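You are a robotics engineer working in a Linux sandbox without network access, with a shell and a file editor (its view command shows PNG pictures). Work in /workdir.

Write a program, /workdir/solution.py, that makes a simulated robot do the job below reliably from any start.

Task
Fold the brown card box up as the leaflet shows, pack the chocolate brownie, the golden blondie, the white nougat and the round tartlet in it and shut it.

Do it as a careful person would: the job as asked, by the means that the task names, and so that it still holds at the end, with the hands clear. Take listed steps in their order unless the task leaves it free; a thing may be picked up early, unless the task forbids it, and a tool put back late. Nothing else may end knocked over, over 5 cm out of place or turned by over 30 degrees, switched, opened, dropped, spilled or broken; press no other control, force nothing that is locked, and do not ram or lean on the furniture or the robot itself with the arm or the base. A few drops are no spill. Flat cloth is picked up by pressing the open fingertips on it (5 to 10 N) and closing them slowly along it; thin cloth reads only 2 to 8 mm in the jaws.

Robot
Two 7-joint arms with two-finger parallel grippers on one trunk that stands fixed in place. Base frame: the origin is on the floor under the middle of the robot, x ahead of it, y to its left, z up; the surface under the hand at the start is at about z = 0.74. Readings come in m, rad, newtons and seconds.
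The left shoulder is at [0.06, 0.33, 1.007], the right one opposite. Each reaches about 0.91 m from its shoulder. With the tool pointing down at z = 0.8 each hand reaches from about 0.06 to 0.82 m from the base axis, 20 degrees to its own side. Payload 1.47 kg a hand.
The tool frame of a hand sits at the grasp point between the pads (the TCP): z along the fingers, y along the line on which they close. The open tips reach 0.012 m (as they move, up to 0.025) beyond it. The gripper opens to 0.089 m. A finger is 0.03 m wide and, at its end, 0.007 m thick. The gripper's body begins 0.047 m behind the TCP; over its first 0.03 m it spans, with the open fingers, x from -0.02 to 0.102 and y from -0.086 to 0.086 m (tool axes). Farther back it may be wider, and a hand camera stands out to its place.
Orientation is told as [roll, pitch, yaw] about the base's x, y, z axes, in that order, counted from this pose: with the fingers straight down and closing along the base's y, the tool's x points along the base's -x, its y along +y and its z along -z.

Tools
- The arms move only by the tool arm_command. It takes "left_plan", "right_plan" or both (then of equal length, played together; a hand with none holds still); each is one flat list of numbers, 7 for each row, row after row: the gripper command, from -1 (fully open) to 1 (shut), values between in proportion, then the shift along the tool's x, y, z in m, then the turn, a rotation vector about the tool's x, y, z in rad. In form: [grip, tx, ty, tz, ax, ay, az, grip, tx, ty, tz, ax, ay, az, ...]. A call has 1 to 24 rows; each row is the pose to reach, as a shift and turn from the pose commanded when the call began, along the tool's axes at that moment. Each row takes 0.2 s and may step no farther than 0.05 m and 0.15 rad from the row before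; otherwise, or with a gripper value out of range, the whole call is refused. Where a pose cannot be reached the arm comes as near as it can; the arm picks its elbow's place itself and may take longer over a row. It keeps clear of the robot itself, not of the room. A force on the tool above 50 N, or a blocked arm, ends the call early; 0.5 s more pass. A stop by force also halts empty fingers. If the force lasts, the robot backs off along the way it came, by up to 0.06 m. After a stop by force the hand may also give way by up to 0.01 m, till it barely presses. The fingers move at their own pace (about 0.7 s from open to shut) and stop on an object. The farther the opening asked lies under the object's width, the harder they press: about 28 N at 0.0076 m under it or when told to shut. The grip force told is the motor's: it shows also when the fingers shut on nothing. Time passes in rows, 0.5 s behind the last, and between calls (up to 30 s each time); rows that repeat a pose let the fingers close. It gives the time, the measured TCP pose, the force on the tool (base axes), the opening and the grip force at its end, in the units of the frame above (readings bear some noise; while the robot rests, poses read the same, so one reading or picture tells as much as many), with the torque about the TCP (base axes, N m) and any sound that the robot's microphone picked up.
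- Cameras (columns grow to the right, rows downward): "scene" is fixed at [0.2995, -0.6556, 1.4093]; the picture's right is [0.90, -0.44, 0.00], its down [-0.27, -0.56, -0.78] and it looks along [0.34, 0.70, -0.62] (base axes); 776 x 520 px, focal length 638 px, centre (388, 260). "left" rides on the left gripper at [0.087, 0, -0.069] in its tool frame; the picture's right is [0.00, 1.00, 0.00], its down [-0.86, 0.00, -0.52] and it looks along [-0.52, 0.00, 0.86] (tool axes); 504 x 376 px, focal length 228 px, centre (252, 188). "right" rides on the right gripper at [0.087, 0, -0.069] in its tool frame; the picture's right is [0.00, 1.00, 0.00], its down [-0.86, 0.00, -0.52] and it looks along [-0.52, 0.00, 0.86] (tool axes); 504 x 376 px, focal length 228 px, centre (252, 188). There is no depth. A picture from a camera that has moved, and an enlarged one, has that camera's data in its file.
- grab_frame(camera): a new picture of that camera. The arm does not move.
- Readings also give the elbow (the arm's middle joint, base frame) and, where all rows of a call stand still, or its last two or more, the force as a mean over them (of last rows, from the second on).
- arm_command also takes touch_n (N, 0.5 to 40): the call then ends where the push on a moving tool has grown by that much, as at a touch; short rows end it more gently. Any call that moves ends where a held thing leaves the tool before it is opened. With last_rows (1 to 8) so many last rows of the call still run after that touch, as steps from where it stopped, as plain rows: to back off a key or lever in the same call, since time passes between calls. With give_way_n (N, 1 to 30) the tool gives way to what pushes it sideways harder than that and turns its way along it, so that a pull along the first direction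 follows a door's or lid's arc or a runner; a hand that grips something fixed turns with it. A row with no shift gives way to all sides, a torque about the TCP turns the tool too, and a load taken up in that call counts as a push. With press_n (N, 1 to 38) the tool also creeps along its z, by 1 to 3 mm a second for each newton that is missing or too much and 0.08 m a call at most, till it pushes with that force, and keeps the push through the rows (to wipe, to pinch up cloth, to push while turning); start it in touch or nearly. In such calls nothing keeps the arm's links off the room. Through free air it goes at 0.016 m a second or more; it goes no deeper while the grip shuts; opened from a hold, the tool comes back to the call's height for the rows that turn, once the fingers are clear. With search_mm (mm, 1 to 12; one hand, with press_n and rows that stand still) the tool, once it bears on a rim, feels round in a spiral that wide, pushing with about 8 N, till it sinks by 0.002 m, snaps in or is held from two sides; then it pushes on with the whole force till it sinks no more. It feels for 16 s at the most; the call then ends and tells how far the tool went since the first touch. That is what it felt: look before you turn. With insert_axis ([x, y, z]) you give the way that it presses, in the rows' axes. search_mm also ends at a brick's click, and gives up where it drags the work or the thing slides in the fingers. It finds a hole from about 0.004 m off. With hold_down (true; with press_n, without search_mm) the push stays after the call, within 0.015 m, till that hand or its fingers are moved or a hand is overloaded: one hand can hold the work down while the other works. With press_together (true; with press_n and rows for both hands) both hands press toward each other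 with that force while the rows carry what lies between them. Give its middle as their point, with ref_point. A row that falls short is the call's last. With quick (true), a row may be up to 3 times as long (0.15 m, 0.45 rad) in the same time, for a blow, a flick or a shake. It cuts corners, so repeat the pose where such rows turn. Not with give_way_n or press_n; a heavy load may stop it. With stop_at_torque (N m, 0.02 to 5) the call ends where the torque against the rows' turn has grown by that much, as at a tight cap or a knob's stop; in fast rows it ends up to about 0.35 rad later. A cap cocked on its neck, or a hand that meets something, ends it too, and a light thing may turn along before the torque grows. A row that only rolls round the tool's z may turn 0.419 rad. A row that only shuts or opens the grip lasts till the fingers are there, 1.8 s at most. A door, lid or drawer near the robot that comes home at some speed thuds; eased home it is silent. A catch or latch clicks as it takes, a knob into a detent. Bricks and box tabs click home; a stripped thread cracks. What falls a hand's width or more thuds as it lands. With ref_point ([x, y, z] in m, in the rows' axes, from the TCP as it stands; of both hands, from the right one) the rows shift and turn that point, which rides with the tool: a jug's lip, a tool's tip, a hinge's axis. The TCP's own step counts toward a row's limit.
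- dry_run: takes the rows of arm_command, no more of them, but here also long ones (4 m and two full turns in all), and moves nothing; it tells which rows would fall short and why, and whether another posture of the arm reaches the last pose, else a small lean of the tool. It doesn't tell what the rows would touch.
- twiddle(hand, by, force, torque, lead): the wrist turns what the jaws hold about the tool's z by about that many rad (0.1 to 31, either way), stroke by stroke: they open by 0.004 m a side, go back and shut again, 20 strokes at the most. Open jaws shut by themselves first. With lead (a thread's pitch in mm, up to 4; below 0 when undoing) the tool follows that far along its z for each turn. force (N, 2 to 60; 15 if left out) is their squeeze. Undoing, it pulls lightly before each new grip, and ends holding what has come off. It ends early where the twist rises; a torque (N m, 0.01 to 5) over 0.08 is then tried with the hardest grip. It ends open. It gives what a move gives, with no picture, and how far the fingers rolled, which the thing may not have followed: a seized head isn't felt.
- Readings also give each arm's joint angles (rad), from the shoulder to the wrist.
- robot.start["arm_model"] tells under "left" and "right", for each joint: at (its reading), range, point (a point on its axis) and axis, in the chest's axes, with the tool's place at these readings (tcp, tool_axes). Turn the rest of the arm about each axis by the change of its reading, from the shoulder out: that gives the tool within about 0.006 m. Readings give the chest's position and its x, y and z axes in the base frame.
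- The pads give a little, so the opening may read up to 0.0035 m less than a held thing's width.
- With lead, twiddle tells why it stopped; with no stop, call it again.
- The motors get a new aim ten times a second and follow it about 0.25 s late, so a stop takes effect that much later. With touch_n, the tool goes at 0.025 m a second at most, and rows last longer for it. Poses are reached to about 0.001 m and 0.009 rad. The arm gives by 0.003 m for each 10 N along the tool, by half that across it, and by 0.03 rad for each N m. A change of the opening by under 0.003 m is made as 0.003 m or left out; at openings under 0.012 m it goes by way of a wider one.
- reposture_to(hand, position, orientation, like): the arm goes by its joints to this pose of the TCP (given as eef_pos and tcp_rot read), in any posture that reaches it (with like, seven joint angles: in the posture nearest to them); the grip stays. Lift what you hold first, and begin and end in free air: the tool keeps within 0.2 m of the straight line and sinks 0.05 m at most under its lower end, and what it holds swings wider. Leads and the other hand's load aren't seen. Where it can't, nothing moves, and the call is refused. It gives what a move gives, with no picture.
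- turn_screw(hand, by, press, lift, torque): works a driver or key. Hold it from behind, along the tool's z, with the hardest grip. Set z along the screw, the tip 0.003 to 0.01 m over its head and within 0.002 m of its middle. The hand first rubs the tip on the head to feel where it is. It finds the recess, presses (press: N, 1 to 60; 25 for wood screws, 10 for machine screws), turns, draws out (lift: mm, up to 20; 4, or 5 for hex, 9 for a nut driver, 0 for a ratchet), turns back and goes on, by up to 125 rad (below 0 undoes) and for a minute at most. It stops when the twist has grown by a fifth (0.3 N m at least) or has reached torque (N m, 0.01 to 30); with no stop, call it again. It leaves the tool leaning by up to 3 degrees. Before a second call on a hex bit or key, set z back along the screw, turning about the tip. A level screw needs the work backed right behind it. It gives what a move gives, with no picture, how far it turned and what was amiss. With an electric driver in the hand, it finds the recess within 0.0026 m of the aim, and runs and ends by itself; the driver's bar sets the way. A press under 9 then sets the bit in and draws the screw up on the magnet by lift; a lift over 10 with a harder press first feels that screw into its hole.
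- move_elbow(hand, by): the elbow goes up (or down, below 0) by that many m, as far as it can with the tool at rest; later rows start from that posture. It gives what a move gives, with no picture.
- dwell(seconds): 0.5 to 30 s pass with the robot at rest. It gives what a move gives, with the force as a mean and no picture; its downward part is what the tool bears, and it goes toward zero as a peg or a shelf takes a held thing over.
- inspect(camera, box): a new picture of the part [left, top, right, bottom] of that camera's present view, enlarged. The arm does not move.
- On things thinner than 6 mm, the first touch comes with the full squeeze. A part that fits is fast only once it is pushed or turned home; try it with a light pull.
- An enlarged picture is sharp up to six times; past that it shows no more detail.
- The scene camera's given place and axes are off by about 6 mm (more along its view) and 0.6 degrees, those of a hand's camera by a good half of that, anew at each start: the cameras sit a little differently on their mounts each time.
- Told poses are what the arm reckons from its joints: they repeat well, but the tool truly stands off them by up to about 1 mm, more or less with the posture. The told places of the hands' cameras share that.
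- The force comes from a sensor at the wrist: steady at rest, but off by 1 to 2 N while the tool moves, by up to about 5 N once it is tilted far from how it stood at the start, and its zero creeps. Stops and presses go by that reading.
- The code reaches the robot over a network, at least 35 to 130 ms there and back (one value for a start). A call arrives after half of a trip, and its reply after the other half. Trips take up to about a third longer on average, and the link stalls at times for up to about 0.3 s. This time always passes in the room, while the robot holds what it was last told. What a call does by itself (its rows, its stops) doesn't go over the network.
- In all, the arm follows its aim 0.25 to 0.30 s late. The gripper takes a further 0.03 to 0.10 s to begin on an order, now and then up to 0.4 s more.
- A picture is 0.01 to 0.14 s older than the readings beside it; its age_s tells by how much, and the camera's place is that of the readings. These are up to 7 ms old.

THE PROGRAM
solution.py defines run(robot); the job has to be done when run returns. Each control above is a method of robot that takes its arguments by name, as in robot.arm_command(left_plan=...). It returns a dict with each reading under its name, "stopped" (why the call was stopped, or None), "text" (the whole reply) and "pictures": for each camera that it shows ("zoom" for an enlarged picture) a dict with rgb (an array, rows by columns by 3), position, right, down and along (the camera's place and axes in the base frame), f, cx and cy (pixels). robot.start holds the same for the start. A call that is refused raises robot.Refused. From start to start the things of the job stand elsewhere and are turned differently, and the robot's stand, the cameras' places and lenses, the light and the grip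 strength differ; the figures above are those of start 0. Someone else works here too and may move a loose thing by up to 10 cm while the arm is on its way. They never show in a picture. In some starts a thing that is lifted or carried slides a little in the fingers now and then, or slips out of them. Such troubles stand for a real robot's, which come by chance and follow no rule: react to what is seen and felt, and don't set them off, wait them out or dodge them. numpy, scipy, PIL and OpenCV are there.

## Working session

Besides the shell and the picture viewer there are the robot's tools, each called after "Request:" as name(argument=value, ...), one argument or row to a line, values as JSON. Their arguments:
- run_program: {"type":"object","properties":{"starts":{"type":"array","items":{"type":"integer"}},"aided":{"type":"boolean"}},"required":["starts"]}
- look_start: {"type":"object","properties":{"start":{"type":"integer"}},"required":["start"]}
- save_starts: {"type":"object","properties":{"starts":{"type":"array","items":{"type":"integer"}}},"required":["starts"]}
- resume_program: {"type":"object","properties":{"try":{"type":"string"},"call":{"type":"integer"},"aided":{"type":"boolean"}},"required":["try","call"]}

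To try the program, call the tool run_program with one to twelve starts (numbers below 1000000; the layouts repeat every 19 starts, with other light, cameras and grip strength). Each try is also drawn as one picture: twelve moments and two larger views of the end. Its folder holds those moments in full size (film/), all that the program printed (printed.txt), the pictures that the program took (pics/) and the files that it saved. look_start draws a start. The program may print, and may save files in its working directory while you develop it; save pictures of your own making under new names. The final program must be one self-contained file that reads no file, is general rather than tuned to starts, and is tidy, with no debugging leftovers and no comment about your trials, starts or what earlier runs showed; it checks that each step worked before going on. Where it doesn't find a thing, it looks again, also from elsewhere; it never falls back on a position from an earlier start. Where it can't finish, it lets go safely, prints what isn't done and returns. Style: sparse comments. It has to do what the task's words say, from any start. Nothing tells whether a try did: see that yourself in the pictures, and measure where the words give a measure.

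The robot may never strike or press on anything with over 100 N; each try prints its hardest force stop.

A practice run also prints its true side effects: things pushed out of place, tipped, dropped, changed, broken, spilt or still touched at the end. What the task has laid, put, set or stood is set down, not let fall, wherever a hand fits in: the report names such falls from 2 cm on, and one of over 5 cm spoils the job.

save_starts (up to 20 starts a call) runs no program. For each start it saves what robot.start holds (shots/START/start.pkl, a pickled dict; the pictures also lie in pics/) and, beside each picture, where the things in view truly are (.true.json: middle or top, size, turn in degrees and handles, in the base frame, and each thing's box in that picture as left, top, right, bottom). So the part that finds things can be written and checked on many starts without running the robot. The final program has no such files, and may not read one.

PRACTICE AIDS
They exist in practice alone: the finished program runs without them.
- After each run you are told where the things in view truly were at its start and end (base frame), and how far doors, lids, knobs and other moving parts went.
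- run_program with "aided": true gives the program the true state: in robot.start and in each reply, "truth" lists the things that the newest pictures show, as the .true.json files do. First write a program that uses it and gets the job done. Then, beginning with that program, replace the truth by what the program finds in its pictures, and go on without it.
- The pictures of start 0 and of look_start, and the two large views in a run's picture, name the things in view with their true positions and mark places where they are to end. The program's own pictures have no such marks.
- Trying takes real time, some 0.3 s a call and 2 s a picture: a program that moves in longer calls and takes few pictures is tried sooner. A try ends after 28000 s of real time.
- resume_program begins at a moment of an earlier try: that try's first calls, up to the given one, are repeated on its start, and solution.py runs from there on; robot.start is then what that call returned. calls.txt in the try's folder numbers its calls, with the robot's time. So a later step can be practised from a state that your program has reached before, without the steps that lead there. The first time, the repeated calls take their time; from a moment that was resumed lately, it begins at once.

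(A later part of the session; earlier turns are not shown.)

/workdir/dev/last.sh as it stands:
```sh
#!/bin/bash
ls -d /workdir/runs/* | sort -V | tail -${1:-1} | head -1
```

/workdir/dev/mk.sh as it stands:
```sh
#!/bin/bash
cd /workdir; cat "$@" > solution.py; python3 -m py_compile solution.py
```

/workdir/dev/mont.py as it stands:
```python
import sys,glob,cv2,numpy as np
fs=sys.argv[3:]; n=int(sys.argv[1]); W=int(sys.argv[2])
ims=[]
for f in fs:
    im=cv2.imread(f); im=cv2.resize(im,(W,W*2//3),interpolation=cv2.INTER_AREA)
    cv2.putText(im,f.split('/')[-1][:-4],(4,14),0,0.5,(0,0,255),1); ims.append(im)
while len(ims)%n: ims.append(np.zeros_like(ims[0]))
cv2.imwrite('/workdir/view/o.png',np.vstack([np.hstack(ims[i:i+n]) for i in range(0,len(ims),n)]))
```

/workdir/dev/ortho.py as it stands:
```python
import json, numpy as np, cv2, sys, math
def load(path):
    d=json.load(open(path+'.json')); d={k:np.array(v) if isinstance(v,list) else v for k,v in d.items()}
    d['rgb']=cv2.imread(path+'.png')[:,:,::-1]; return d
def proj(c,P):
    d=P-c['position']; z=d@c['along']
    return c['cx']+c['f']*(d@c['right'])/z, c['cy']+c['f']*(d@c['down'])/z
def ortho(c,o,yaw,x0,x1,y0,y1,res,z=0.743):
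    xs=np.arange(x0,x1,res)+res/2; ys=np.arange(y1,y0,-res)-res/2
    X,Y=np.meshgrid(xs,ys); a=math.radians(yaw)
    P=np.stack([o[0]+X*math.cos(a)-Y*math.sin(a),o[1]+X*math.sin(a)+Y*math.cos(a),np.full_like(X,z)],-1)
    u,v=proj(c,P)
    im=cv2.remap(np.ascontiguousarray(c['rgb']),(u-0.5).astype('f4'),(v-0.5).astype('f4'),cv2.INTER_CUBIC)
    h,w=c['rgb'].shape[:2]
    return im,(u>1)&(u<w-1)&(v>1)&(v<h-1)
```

```bash
cd /workdir
python3 -c "
import sys; sys.path.insert(0,'dev')
from ortho import *
ims=[]
res=0.004
for i in range(19):
    acc=None
    for n in ['left','right','scene']:
        c=load(f'shots/{i}/pics/000_{n}')
        im,m=ortho(c,(0,0),-90,-0.6,0.8,0.1,1.2,res,0.74)
        if n!='scene':
            h,w=im.shape[:2]
        if acc is None: acc=np.zeros_like(im)
        if n=='scene': m&=~((im.min(2)>150)&(im.max(2).astype(int)-im.min(2)<35)&(acc.max(2)>0))
        acc[m]=im[m]
    acc=np.ascontiguousarray(acc[:,:,::-1])
    for x in np.arange(0.2,1.2,0.1): acc[int((1.2-x)/res),::3]=(255,0,0) if abs(x-0.5)>0.01 else (0,0,255)
    for y in np.arange(-0.6,0.7,0.2): acc[::3,int((0.6-y)/res)%acc.shape[1]]=(255,0,0) if abs(y)>0.01 else (0,0,255)
    cv2.putText(acc,str(i),(4,20),0,0.7,(0,255,0),2)
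    ims.append(acc)
ims.append(np.zeros_like(ims[0]))
cv2.imwrite('view/o.png',np.vstack([np.hstack(ims[i:i+5]) for i in range(0,20,5)]))
"
```

```text
(no output)
```

View /workdir/view/o.png

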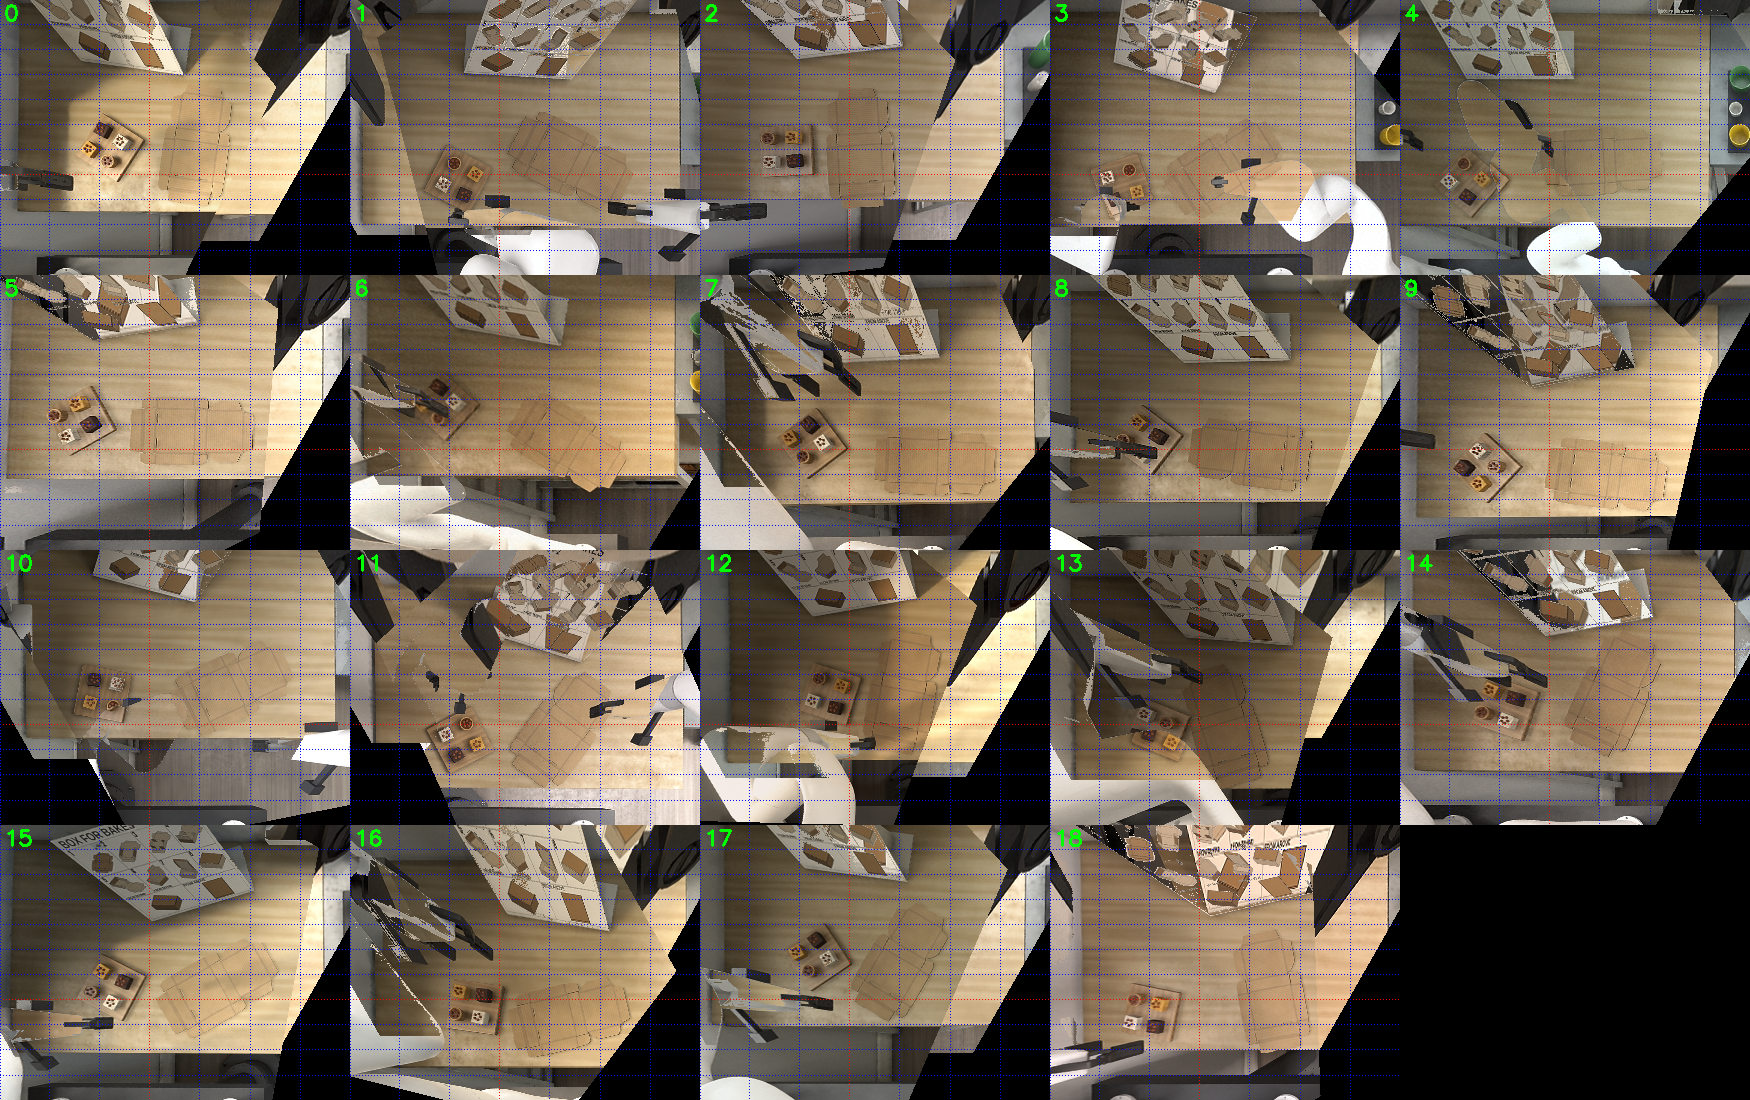

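```bash
cd /workdir; ls; cat dev/lib0.py; cat dev/lib1.py; cat dev/e8.py; cat dev/mk.sh dev/last.sh
```

```text
__pycache__
dev
pics
runs
shots
solution.py
start0
view
import math
import numpy as np
import cv2
from scipy.spatial.transform import Rotation as Rot

DOWN = np.diag([-1.0, 1.0, -1.0])
OPEN = 0.0888
np.set_printoptions(precision=4, suppress=True, linewidth=200)

def rot(axis, deg):
    a = np.array({'x': (1, 0, 0), 'y': (0, 1, 0), 'z': (0, 0, 1)}[axis] if isinstance(axis, str) else axis, float)
    return Rot.from_rotvec(a / np.linalg.norm(a) * math.radians(deg)).as_matrix()

def V(*a):
    return np.array(a, float)

def grip_of(width):
    return float(np.clip(1 - 2 * width / OPEN, -1, 1))

class Rig:
    def __init__(self, robot):
        self.robot = robot
        self.last = robot.start
        self.cmd = {}
        self.n = 0
        for h in ('left', 'right'):
            self.cmd[h] = [*self.pose(h), self.last[h + '_grip_width']]
            if self.cmd[h][2] < 0.002: self.cmd[h][2] = 0.0

    def pose(self, h):
        return np.array(self.last[h + '_eef_pos']), Rot.from_euler('xyz', self.last[h + '_tcp_rot']).as_matrix() @ DOWN

    def force(self, h):
        return np.array(self.last[h + '_ft_force'])

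    def sync(self, h):
        self.cmd[h][:2] = self.pose(h)

    def rows(self, h, way, step, turn):
        p, R, w = self.cmd[h]
        out = []
        for q, S, v in way:
            q = p if q is None else q
            S = R if S is None else S
            v = w if v is None else v
            rv = Rot.from_matrix(R.T @ S).as_rotvec()
            n = max(1, math.ceil(np.linalg.norm(q - p) / step - 1e-6), math.ceil(np.linalg.norm(rv) / turn - 1e-6))
            for k in range(1, n + 1):
                out.append((p + (q - p) * k / n, R @ Rot.from_rotvec(rv * k / n).as_matrix(), w + (v - w) * k / n))
            p, R, w = q, S, v
        return out

    def flat(self, h, rows):
        p, R, _ = self.cmd[h]
        return [float(x) for q, S, w in rows for x in (grip_of(w), *(R.T @ (q - p)), *Rot.from_matrix(R.T @ S).as_rotvec())]

    def go(self, left=None, right=None, step=0.04, turn=0.14, **kw):
        plans = {h: self.rows(h, w, step, turn) for h, w in (('left', left), ('right', right)) if w}
        n = max(map(len, plans.values()))
        for r in plans.values():
            r += [r[-1]] * (n - len(r))
        for i in range(0, n, 24):
            self.last = self.robot.arm_command(**{h + '_plan': self.flat(h, r[i:i + 24]) for h, r in plans.items()}, **kw)
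            self.n += 1
            why = self.last['stopped']
            for h, r in plans.items():
                rows = r[i:i + 24]
                if why and 'measured one' in why:
                    self.cmd[h][2] = self.nearest(h, [self.cmd[h]] + rows)[2]
                    self.sync(h)
                elif why:
                    self.cmd[h] = self.nearest(h, [self.cmd[h]] + rows)
                else:
                    self.cmd[h] = list(rows[-1])
                    if np.linalg.norm(self.pose(h)[0] - rows[-1][0]) > 0.025:
                        print('SHORT', h, self.pose(h)[0], rows[-1][0], self.last['text'].split(chr(10))[-1])
                        self.sync(h)
                if 'press_n' in kw:
                    z = self.cmd[h][1][:, 2] if 'insert_axis' not in kw else self.cmd[h][1] @ V(*kw['insert_axis'])
                    self.cmd[h][0] = self.cmd[h][0] + z * ((self.pose(h)[0] - self.cmd[h][0]) @ z + 0.0003 * kw['press_n'])
            if why:
                return why
        return None

    def nearest(self, h, rows):
        p, R = self.pose(h)
        best = None
        for a, b in zip(rows, rows[1:]):
            rv = Rot.from_matrix(a[1].T @ b[1]).as_rotvec()
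            d = np.r_[b[0] - a[0], 0.05 * rv]
            e = np.r_[p - a[0], 0.05 * Rot.from_matrix(a[1].T @ R).as_rotvec()]
            t = float(np.clip(e @ d / max(d @ d, 1e-12), 0, 1))
            miss = np.linalg.norm(e - t * d)
            if best is None or miss < best[0]:
                best = miss, [a[0] + t * d[:3], a[1] @ Rot.from_rotvec(t * rv).as_matrix(), a[2] + t * (b[2] - a[2])]
        return best[1]

    def to(self, h, p=None, R=None, w=None, **kw):
        return self.go(**{h: [(p, R, w)]}, **kw)

    def say(self, tag=''):
        s = f"[{self.n}] {tag} t={self.last['clock']:.0f}"
        for h in ('left', 'right'):
            p, R = self.pose(h)
            s += f" | {h[0]} p{p} e{np.round((p - self.cmd[h][0]) * 1000, 1)} F{np.round(self.force(h), 1)} w{self.last[h + '_grip_width'] * 1000:.1f}"
        print(s, (self.last['stopped'] or '')[:70])

def truth(r):
    return {t['name'].replace('brown card box ', ''): t for t in r.get('truth', [])}

def tip_reach(w):
    return float(np.interp(w, [0, 0.02, 0.04, 0.05, 0.06, 0.075, 0.0888], [0.0245, 0.0252, 0.0245, 0.0232, 0.0215, 0.0178, 0.0130]))

class Frame:
    def __init__(self, t):
        self.R = rot('z', t['yaw']); self.o = V(t['centre'][0], t['centre'][1], 0.74)
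    def p(self, *a):
        return self.o + self.R @ V(*a)

def angles(g, cam='scene'):
    r = g.robot.grab_frame(camera=cam)
    T = truth(r)
    b = T.get('brown card box', {})
    return ' '.join(f"{''.join(w[0] for w in k.split())}={v['now']:.0f}" for k, v in T.items() if 'now' in v) + f" box {b.get('centre')} {b.get('yaw')} {b.get('tilt')}"

def angles0(g):
    T = truth(g.last)
    b = T.get('brown card box', {})
    return ' '.join(f"{''.join(w[0] for w in k.split())}={v['now']:.0f}" for k, v in T.items() if 'now' in v) + f" box {b.get('centre')} {b.get('yaw')} {b.get('tilt')}"

Z = V(0, 0, 1)
class Crease:
    def __init__(self, g, h, o, u, name, flip=1):
        self.g, self.h, self.o, self.u, self.name = g, h, o, u, name
        self.t = np.cross(u, Z)
        y = -u * flip
        self.R0 = np.stack([np.cross(y, -Z), y, -Z], 1)
    def P(self, x, z, phi, w, lat):
        R = rot(self.t, phi) @ self.R0
        n = rot(self.t, phi) @ self.u
        return self.o + self.u * x + Z * z - n * lat - R[:, 2] * tip_reach(w), R, w
    def go(self, *way, **k):
        return self.g.go(**{self.h: list(way)}, **k)
    def s(self, tag):
        g, h = self.g, self.h
        T = truth(g.last); M = np.stack([self.u, self.t, Z])
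        print(tag, T.get(self.name, {}).get('now'), 'F', np.round(M @ g.force(h), 1), 'e', np.round(1000 * M @ (g.pose(h)[0] - g.cmd[h][0]), 1), T['brown card box']['centre'], g.last[h + '_grip_width'], g.last[h + '_grip_force'], (g.last['stopped'] or '')[:55])


def run(robot):
    g = Rig(robot)
    h, sg, name = 'right', 1, 'right side'
    B = Frame(truth(robot.start)['brown card box'])
    C = Crease(g, h, B.p(sg * 0.0865, 0, 0), sg * B.R[:, 0], name, sg)
    H = Crease(g, 'left', B.p(0.0865, 0, 0), B.R[:, 0], name, 1)
    P, go, s = C.P, C.go, C.s
    L = 0.045; w = 0.03
    g.go(left=[H.P(-0.075, 0.03, 35, 0, 0)], right=[P(L + 0.006, 0.06, -6, w, w / 2)])
    H.go(H.P(-0.075, -0.003, 35, 0, 0), step=0.003, touch_n=3)
    H.go(*[(None, None, None)] * 5, press_n=25, hold_down=True, insert_axis=list(g.cmd['left'][1].T @ V(0, 0, -1)))
    go(P(L + 0.006, 0.008, -6, w, w / 2))
    go(P(L + 0.006, -0.003, -6, w, w / 2), step=0.001, touch_n=2); s('touch')
    z0 = g.cmd[h][0][2] - P(L + 0.006, 0, -6, w, w / 2)[0][2]; print(z0)
    def arc(a, pre, dz=0): return P(L * math.cos(math.radians(a)) - pre, z0 + L * math.sin(math.radians(a)) + dz, -6, w, w / 2)
    go(arc(0, 0.007), step=0.003); s('pre')
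    go(*[arc(a, 0.007) for a in range(4, 49, 4)], step=0.004); s(48)
    go(arc(48, -0.02)); s('off')
    w = 0.05
    go(P(L + 0.008, z0 + 0.008, -25, w, w / 2)); s('lean')
    go(P(0.028, 0.010, -25, w, w / 2), P(0.012, 0.016, -25, w, w / 2), step=0.004); s('in')
    go(P(0.06, 0.02, -25, w, w / 2)); s('off')
    go(P(0.09, 0.05, -45, 0, 0), P(0.06, 0.008, -55, 0, 0.0)); s('closed')
    H.go(H.P(-0.075, 0.02, 35, 0, 0), H.P(-0.12, 0.02, 35, 0, 0))
    H.go(H.P(-0.12, -0.003, 35, 0, 0), step=0.003, touch_n=3)
    H.go(*[(None, None, None)] * 5, press_n=25, hold_down=True, insert_axis=list(g.cmd['left'][1].T @ V(0, 0, -1)))
    def face(a, r=0.033, off=0.0):
        c, sn = math.cos(math.radians(a)), math.sin(math.radians(a))
        n = 0.0065 + off
        return P(r * c + n * sn, 0.0015 + r * sn - n * c, min(0, max(-55, (a - 135) * 0.7)), 0, 0)
    for top in (90, 90, 110, 130, 150, 170, 185, 185):
        a0 = max(35, int(truth(g.last)[name]['now']) - 5)
        go(face(a0, off=0.006))
        go(*[face(a) for a in np.linspace(a0, top, 12)], step=0.004); s(f'top {top}')
        if top == 185: robot.dwell(seconds=5); go((None, None, None)); s('held')
        go(*[face(a) for a in np.linspace(top, top - 15, 3)], step=0.004); s(f'  -15')
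        go(*[face(a) for a in np.linspace(top - 15, top - 30, 3)], step=0.004); s(f'  -30')
        go(*[face(a, off=0.003) for a in np.linspace(top - 30, max(35, top - 110), 8)], step=0.006); s('  free')
    robot.dwell(seconds=30); go((None, None, None)); s('wait')
#!/bin/bash
cd /workdir; cat "$@" > solution.py; python3 -m py_compile solution.py
#!/bin/bash
ls -d /workdir/runs/* | sort -V | tail -${1:-1} | head -1
```

View /workdir/start0/pics/000_scene.png

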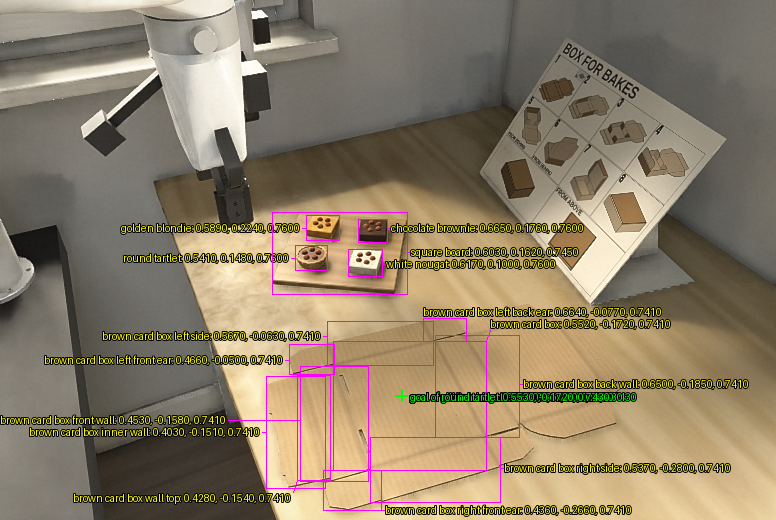

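```bash
cd /workdir; ls runs; for d in runs/*; do echo $d $(ls $d/pics 2>/dev/null | grep png | tr '\n' ' ' | cut -c1-200); done; ls view pics; cat shots/0/pics/000_scene.true.json | head -c 5000
```

```text
002_start16
003_start0
004_start0
005_start2
006_start2
007_start2
008_start2
009_start2
010_start2
011_start2
012_start2
013_start2
014_start2
015_start2
runs/002_start16 000_left.png 000_right.png 000_scene.png 001_zoom.png 002_zoom.png 003_zoom.png 004_zoom.png 005_zoom.png 006_zoom.png 007_zoom.png 008_zoom.png 009_zoom.png
runs/003_start0 000_left.png 000_right.png 000_scene.png 002_zoom.png 003_zoom.png 004_zoom.png 005_zoom.png 007_zoom.png 008_zoom.png 009_zoom.png 010_zoom.png
runs/004_start0 000_left.png 000_right.png 000_scene.png 006_zoom.png 009_zoom.png 013_zoom.png 015_zoom.png
runs/005_start2 000_left.png 000_right.png 000_scene.png 019_scene.png
runs/006_start2 000_left.png 000_right.png 000_scene.png 025_scene.png
runs/007_start2 000_left.png 000_right.png 000_scene.png 088_scene.png
runs/008_start2 000_left.png 000_right.png 000_scene.png 062_scene.png
runs/009_start2 000_left.png 000_right.png 000_scene.png 015_scene.png
runs/010_start2 000_left.png 000_right.png 000_scene.png 001_scene.png 003_right.png 019_scene.png 021_left.png 042_scene.png
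runs/011_start2 000_left.png 000_right.png 000_scene.png 008_zoom.png 013_zoom.png 016_zoom.png 019_zoom.png
runs/012_start2 000_left.png 000_right.png 000_scene.png
runs/013_start2 000_left.png 000_right.png 000_scene.png
runs/014_start2 000_left.png 000_right.png 000_scene.png
runs/015_start2 000_left.png 000_right.png 000_scene.png
pics:

view:
all0.png
all1.png
o.png
{"time_s": 0.0, "things": [{"name": "brown card box", "centre": [0.552, -0.172, 0.741], "size": [0.173, 0.153, 0.003], "yaw": -98.0, "tilt": 0, "foot_top_z": [0.74, 0.743], "box": [333, 341, 486, 470]}, {"name": "chocolate brownie", "centre": [0.665, 0.176, 0.76], "size": [0.048, 0.048, 0.02], "yaw": 151.0, "tilt": 0, "foot_top_z": [0.75, 0.77], "box": [358, 219, 387, 242]}, {"name": "brown card box inside", "top": [0.553, -0.172, 0.743], "size": [0.146, 0.116], "yaw": -98.0}, {"name": "golden blondie", "centre": [0.589, 0.224, 0.76], "size": [0.048, 0.048, 0.02], "yaw": 141.0, "tilt": 0, "foot_top_z": [0.75, 0.77], "box": [306, 215, 339, 240]}, {"name": "white nougat", "centre": [0.617, 0.1, 0.76], "size": [0.048, 0.048, 0.02], "yaw": 144.0, "tilt": 0, "foot_top_z": [0.75, 0.77], "box": [348, 249, 382, 276]}, {"name": "round tartlet", "centre": [0.541, 0.148, 0.76], "size": [0.052, 0.052, 0.02], "yaw": 147.0, "tilt": 0, "foot_top_z": [0.75, 0.77], "box": [295, 245, 327, 270]}, {"name": "square board", "centre": [0.603, 0.162, 0.745], "size": [0.2, 0.2, 0.01], "yaw": 147.0, "tilt": 0, "foot_top_z": [0.74, 0.75], "box": [272, 212, 407, 294]}, {"name": "brown card box inner wall", "centre": [0.403, -0.151, 0.741], "handles": [[0.389, -0.149, 0.741]], "moves": "turns", "axis": [0.14, 0.99, 0.0], "pivot": [0.425, -0.154, 0.741], "now": 0.0, "shut_open": [90.0, 0.0], "box": [266, 376, 325, 488]}, {"name": "brown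 card box wall top", "centre": [0.428, -0.154, 0.741], "moves": "turns", "axis": [0.14, 0.99, 0.0], "pivot": [0.431, -0.155, 0.741], "now": -0.0, "shut_open": [90.0, 0.0], "box": [297, 375, 330, 480]}, {"name": "brown card box left front ear", "centre": [0.466, -0.05, 0.741], "handles": [[0.443, -0.056, 0.741]], "moves": "turns", "axis": [0.14, 0.99, 0.0], "pivot": [0.494, -0.053, 0.741], "now": -0.0, "shut_open": [90.0, 0.0], "box": [289, 344, 334, 374]}, {"name": "brown card box front wall", "centre": [0.453, -0.158, 0.741], "moves": "turns", "axis": [0.14, 0.99, 0.0], "pivot": [0.476, -0.161, 0.741], "now": -0.0, "shut_open": [90.0, 0.0], "box": [300, 366, 368, 481]}, {"name": "brown card box right front ear", "centre": [0.436, -0.266, 0.741], "handles": [[0.415, -0.258, 0.741]], "moves": "turns", "axis": [0.14, 0.99, 0.0], "pivot": [0.464, -0.27, 0.741], "now": -0.0, "shut_open": [90.0, 0.0], "box": [323, 470, 381, 510]}, {"name": "brown card box left side", "centre": [0.567, -0.063, 0.741], "moves": "turns", "axis": [0.99, -0.14, 0.0], "pivot": [0.564, -0.086, 0.741], "now": 0.0, "shut_open": [90.0, 0.0], "box": [327, 321, 433, 365]}, {"name": "brown card box right side", "centre": [0.537, -0.28, 0.741], "moves": "turns", "axis": [-0.99, 0.14, 0.0], "pivot": [0.54, -0.257, 0.741], "now": 0.0, "shut_open": [90.0, 0.0], "box": [370, 437, 500, 502]}, {"name": "brown card box left back ear", "centre": [0.664, -0.077, 0.741], "handles": [[0.682, -0.089, 0.741]], "moves": "turns", "axis": [-0.14, -0.99, 0.0], "pivot": [0.639, -0.073, 0.741], "now": 0.0, "shut_open": [90.0, 0.0], "box": [423, 318, 466, 341]}, {"name": "brown card box back wall", "centre": [0.65, -0.185, 0.741], "moves": "turns", "axis": [-0.14, -0.99, 0.0], "pivot": [0.628, -0.182, 0.741], "now": -0.0, "shut_open":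 [90.0, 0.0], "box": [435, 335, 519, 437]}]}
```

```bash
cd /workdir; python3 dev/mont.py 3 1800 runs/002_start16/pics/00[1-9]_zoom.png
```

```text
(no output)
```

View /workdir/view/o.png

```text
read_image /workdir/view/o.png failed: ret.returncode=1, ret.stderr=b'convert: the picture is 5400x3600 pixels; each side may be at most 4096\n'
```

```bash
cd /workdir; python3 dev/mont.py 3 600 runs/002_start16/pics/00[1-9]_zoom.png
```

```text
(no output)
```

View /workdir/view/o.png

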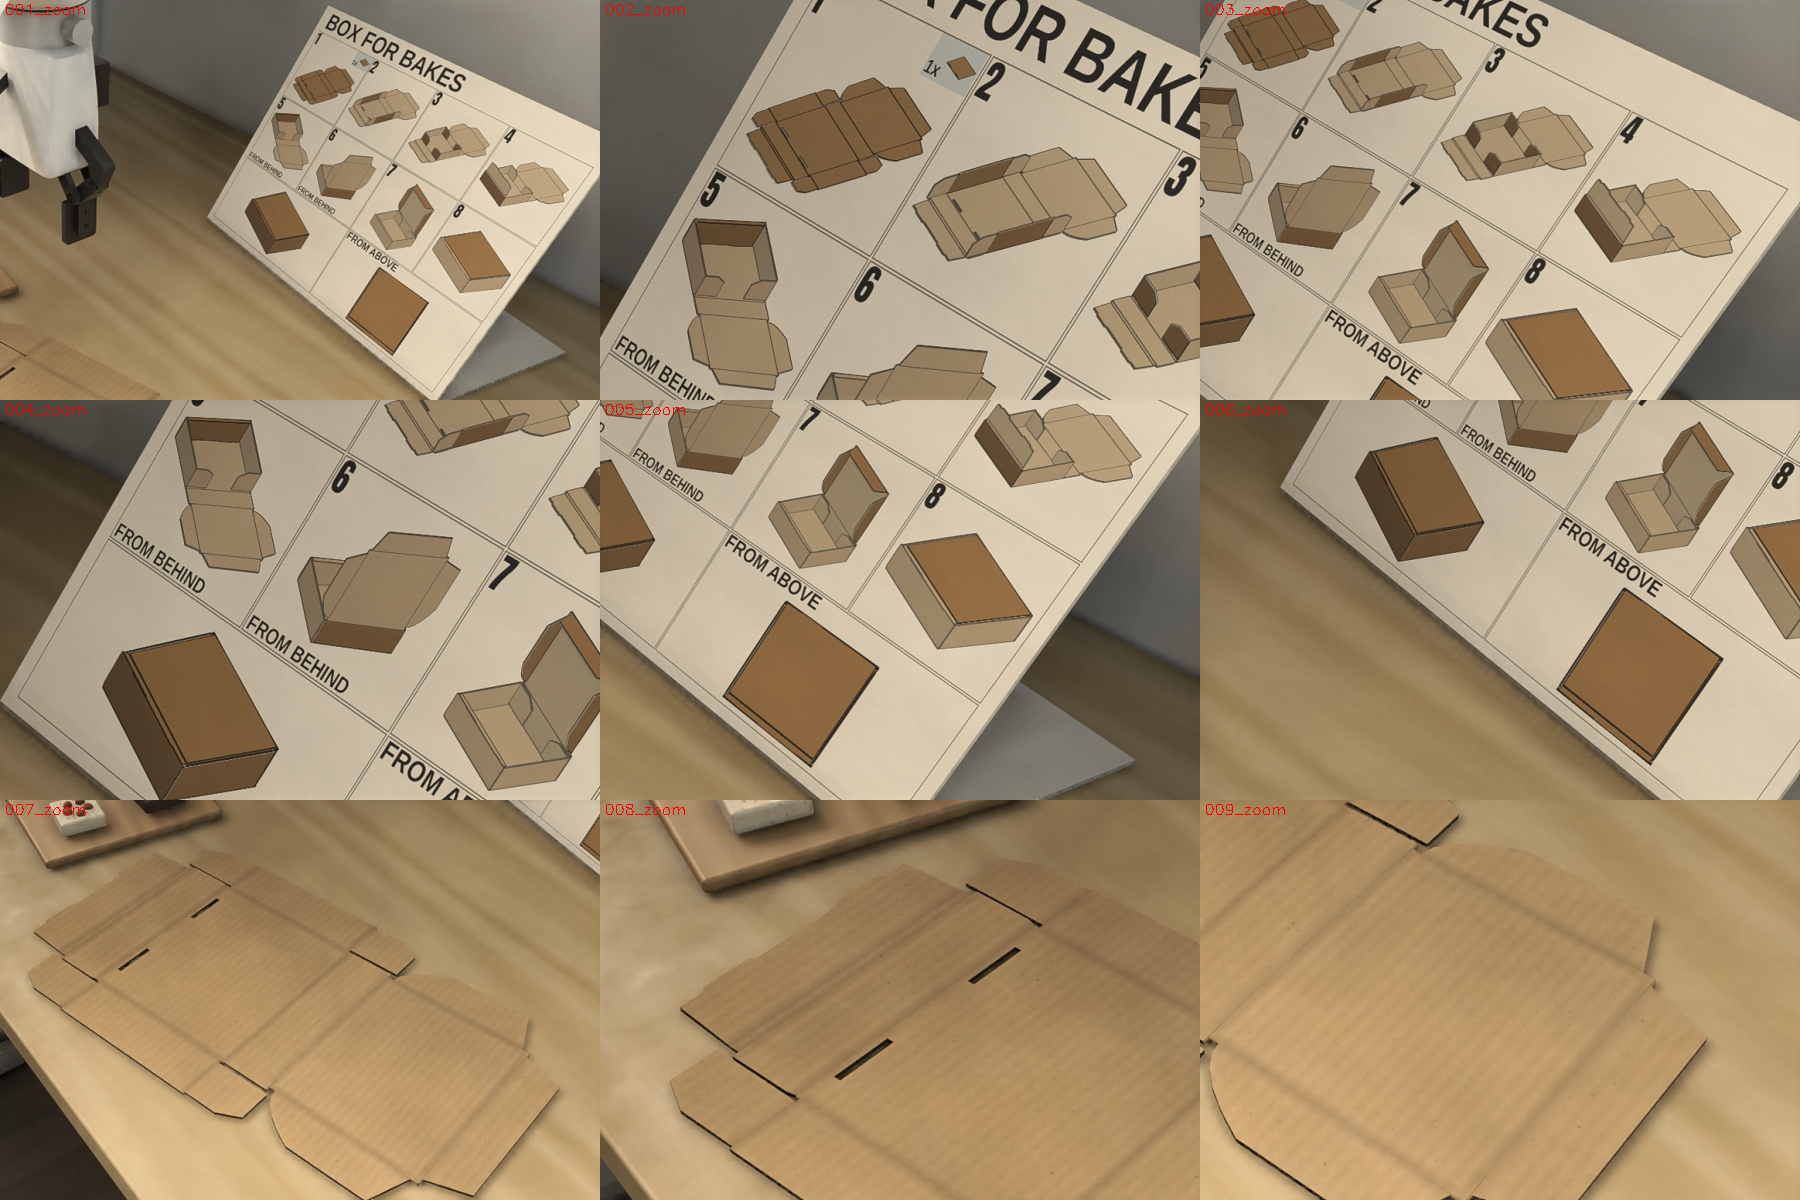

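```bash
cd /workdir; python3 - <<'E'
import pickle,json,numpy as np
np.set_printoptions(precision=4,suppress=True,linewidth=200)
s=pickle.load(open('shots/0/start.pkl','rb'))
print(s.keys())
m=s['arm_model']
for h in ('right',):
    print(json.dumps(m[h])[:1500])
for i in range(19):
    s=pickle.load(open(f'shots/{i}/start.pkl','rb'))
    T={t['name']:t for t in json.load(open(f'shots/{i}/pics/000_scene.true.json'))['things']}
    for c in ('left','right'):
        for t in json.load(open(f'shots/{i}/pics/000_{c}.true.json'))['things']: T.setdefault(t['name'],t)
    b=T.get('brown card box',{}); d=T.get('square board',{})
    print(i,b.get('centre'),b.get('yaw'),d.get('centre'),d.get('yaw'),s['chest position'], np.round(s['left_joint angles'],1), np.round(s['right_joint angles'],1))
E
```

```text
dict_keys(['stopped', 'text', 'clock', 'left_eef_pos', 'left_tcp_rot', 'left_ft_force', 'left_moment', 'left_grip_width', 'left_grip_force', 'left_joint angles', 'left_elbow', 'right_eef_pos', 'right_tcp_rot', 'right_ft_force', 'right_moment', 'right_grip_width', 'right_grip_force', 'right_joint angles', 'right_elbow', 'chest position', 'chest axes', 'pictures', 'arm_model'])
{"at": [0.80721, -0.27821, -0.14731, 2.03278, -0.04084, 1.38405, -2.46842], "range": [[-3.05433, 3.05433], [-2.02458, 2.05949], [-3.05433, 3.05433], [-0.05236, 3.15905], [-3.05433, 3.05433], [-1.65806, 3.10669], [-3.05433, 3.05433]], "point": [[0.06, -0.33, 0.0], [0.06, -0.33, 0.0], [0.0044, -0.3881, 0.2817], [0.0444, -0.3574, 0.296], [0.3208, -0.1411, 0.3086], [0.3208, -0.1411, 0.3086], [0.3802, -0.0937, 0.2116]], "axis": [[0.0, 0.0, 1.0], [-0.7224, 0.6915, 0.0], [-0.1899, -0.1984, 0.9615], [-0.617, 0.7859, 0.0403], [0.7683, 0.6127, -0.1854], [-0.6234, 0.7819, 0.0002], [0.0001, 0.0003, -1.0]], "slides": [false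, false, false, false, false, false, false], "tcp": [0.3802, -0.0936, 0.0618], "tool_axes": [[-1.0, 0.0001, -0.0001], [0.0001, 1.0, 0.0003], [0.0001, 0.0003, -1.0]]}
0 [0.552, -0.172, 0.741] -98.0 [0.603, 0.162, 0.745] 147.0 [-0.0001, -0.0, 1.0069] [ 1.6 -0.5 -1.1  2.1 -0.5  1.3 -2.5] [ 0.8 -0.3 -0.1  2.  -0.   1.4 -2.5]
1 [0.587, -0.208, 0.741] 154.0 [0.49, 0.176, 0.745] -27.0 [0.0, -0.0, 1.0072] [ 0.6 -0.4 -0.3  2.1 -0.1  1.4 -2.7] [ 1.4 -0.6 -0.9  2.2 -0.4  1.3 -2.4]
2 [0.539, -0.055, 0.741] -86.0 [0.591, 0.231, 0.745] 3.0 [0.0, -0.0001, 1.007] [ 1.4 -0.7 -0.8  2.2 -0.5  1.5 -2.3] [ 0.8 -0.3 -0.1  2.  -0.   1.4 -2.5]
3 [0.493, -0.055, 0.741] -148.0 [0.458, 0.298, 0.745] -71.0 [0.0001, -0.0, 1.007] [ 1.  -0.7 -0.8  2.2 -0.5  1.5 -2.7] [ 0.4  0.1  0.2  1.6 -0.   1.4 -2.5]
4 [0.55, -0.148, 0.741] -176.0 [0.465, 0.304, 0.745] -40.0 [-0.0, -0.0, 1.0069] [ 1.2 -0.5 -0.8  2.  -0.3  1.4 -2.7] [ 0.6 -0.1 -0.1  2.  -0.   1.3 -2.6]
5 [0.587, -0.106, 0.741] 179.0 [0.626, 0.256, 0.745] 30.0 [-0.0001, 0.0, 1.007] [ 1.3 -0.6 -1.   2.2 -0.5  1.3 -2.6] [ 0.9 -0.3 -0.2  2.1 -0.1  1.4 -2.5]
6 [0.559, -0.205, 0.741] 149.0 [0.675, 0.228, 0.745] 138.0 [0.0001, 0.0001, 1.007] [ 1.8 -0.6 -1.3  2.1 -0.6  1.3 -2.4] [ 1.5 -0.4 -0.9  2.  -0.3  1.4 -2.4]
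7 [0.46, -0.278, 0.741] 177.0 [0.534, 0.142, 0.745] 126.0 [0.0001, -0.0, 1.007] [ 1.8 -0.6 -1.3  2.  -0.5  1.3 -2.4] [ 1.2 -0.4 -0.9  2.1 -0.4  1.3 -2.8]
8 [0.484, -0.279, 0.741] -8.0 [0.546, 0.185, 0.745] 53.0 [0.0001, -0.0, 1.007] [ 1.2 -0.3 -0.7  2.  -0.2  1.4 -2.6] [ 1.4 -0.6 -0.8  2.2 -0.4  1.4 -2.4]
9 [0.422, -0.155, 0.741] 172.0 [0.445, 0.255, 0.745] -133.0 [-0.0, 0.0, 1.0069] [ 1.2 -0.9 -0.9  2.2 -0.6  1.6 -2.6] [ 0.5 -0.   0.1  1.9  0.   1.3 -2.6]
10 [0.623, -0.272, 0.741] -155.0 [0.623, 0.187, 0.745] 169.0 [0.0002, 0.0001, 1.007] [ 1.9 -0.6 -1.4  2.  -0.6  1.3 -2.4] [ 1.5 -0.5 -0.8  2.  -0.3  1.4 -2.4]
11 [0.436, -0.214, 0.741] -126.0 [0.439, 0.16, 0.745] -62.0 [-0.0001, 0.0001, 1.007] [ 2.1 -0.6 -1.6  1.8 -0.6  1.3 -2.5] [ 1.3 -0.2 -1.   2.1 -0.2  1.2 -2.7]
12 [0.554, -0.183, 0.741] -101.0 None None [0.0001, 0.0, 1.007] [ 0.7 -0.2 -0.2  2.  -0.1  1.4 -2.7] [ 1.4 -0.4 -0.9  2.2 -0.4  1.3 -2.4]
13 [0.437, -0.13, 0.741] -73.0 [0.481, 0.147, 0.745] -112.0 [-0.0, -0.0002, 1.007] [ 0.7 -0.3 -0.3  2.2 -0.1  1.3 -2.7] [-0.9  0.7  1.5  1.7 -0.7  1.4 -2.4]
14 [0.544, -0.246, 0.741] -114.0 [0.54, 0.136, 0.745] 71.0 [-0.0001, -0.0, 1.0071] [ 0.7 -0.2 -0.2  2.2 -0.   1.1 -2.6] [ 1.4 -0.4 -1.2  2.1 -0.4  1.2 -2.7]
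15 [0.529, -0.219, 0.741] -150.0 [0.557, 0.139, 0.745] 63.0 [-0.0001, -0.0, 1.0068] [ 0.7 -0.3 -0.3  2.1 -0.1  1.4 -2.7] [ 1.5 -0.4 -0.9  2.  -0.3  1.4 -2.4]
16 [0.436, -0.208, 0.741] -167.0 [0.485, 0.105, 0.745] 82.0 [0.0001, -0.0002, 1.0067] [ 1.8 -0.6 -1.3  2.1 -0.6  1.3 -2.4] [ 1.6 -0.4 -1.2  2.1 -0.4  1.2 -2.5]
17 [0.605, -0.15, 0.741] -121.0 [0.677, 0.152, 0.745] 124.0 [0.0001, -0.0001, 1.0069] [ 1.2 -0.4 -0.9  2.1 -0.4  1.3 -2.7] [ 1.4 -0.5 -0.9  2.2 -0.4  1.3 -2.4]
18 [0.471, -0.279, 0.741] -80.0 [0.454, 0.207, 0.745] -12.0 [-0.0, -0.0, 1.0074] [ 0.7 -0.2 -0.2  2.1 -0.1  1.3 -2.7] [ 1.4 -0.4 -0.9  2.1 -0.3  1.3 -2.4]
```

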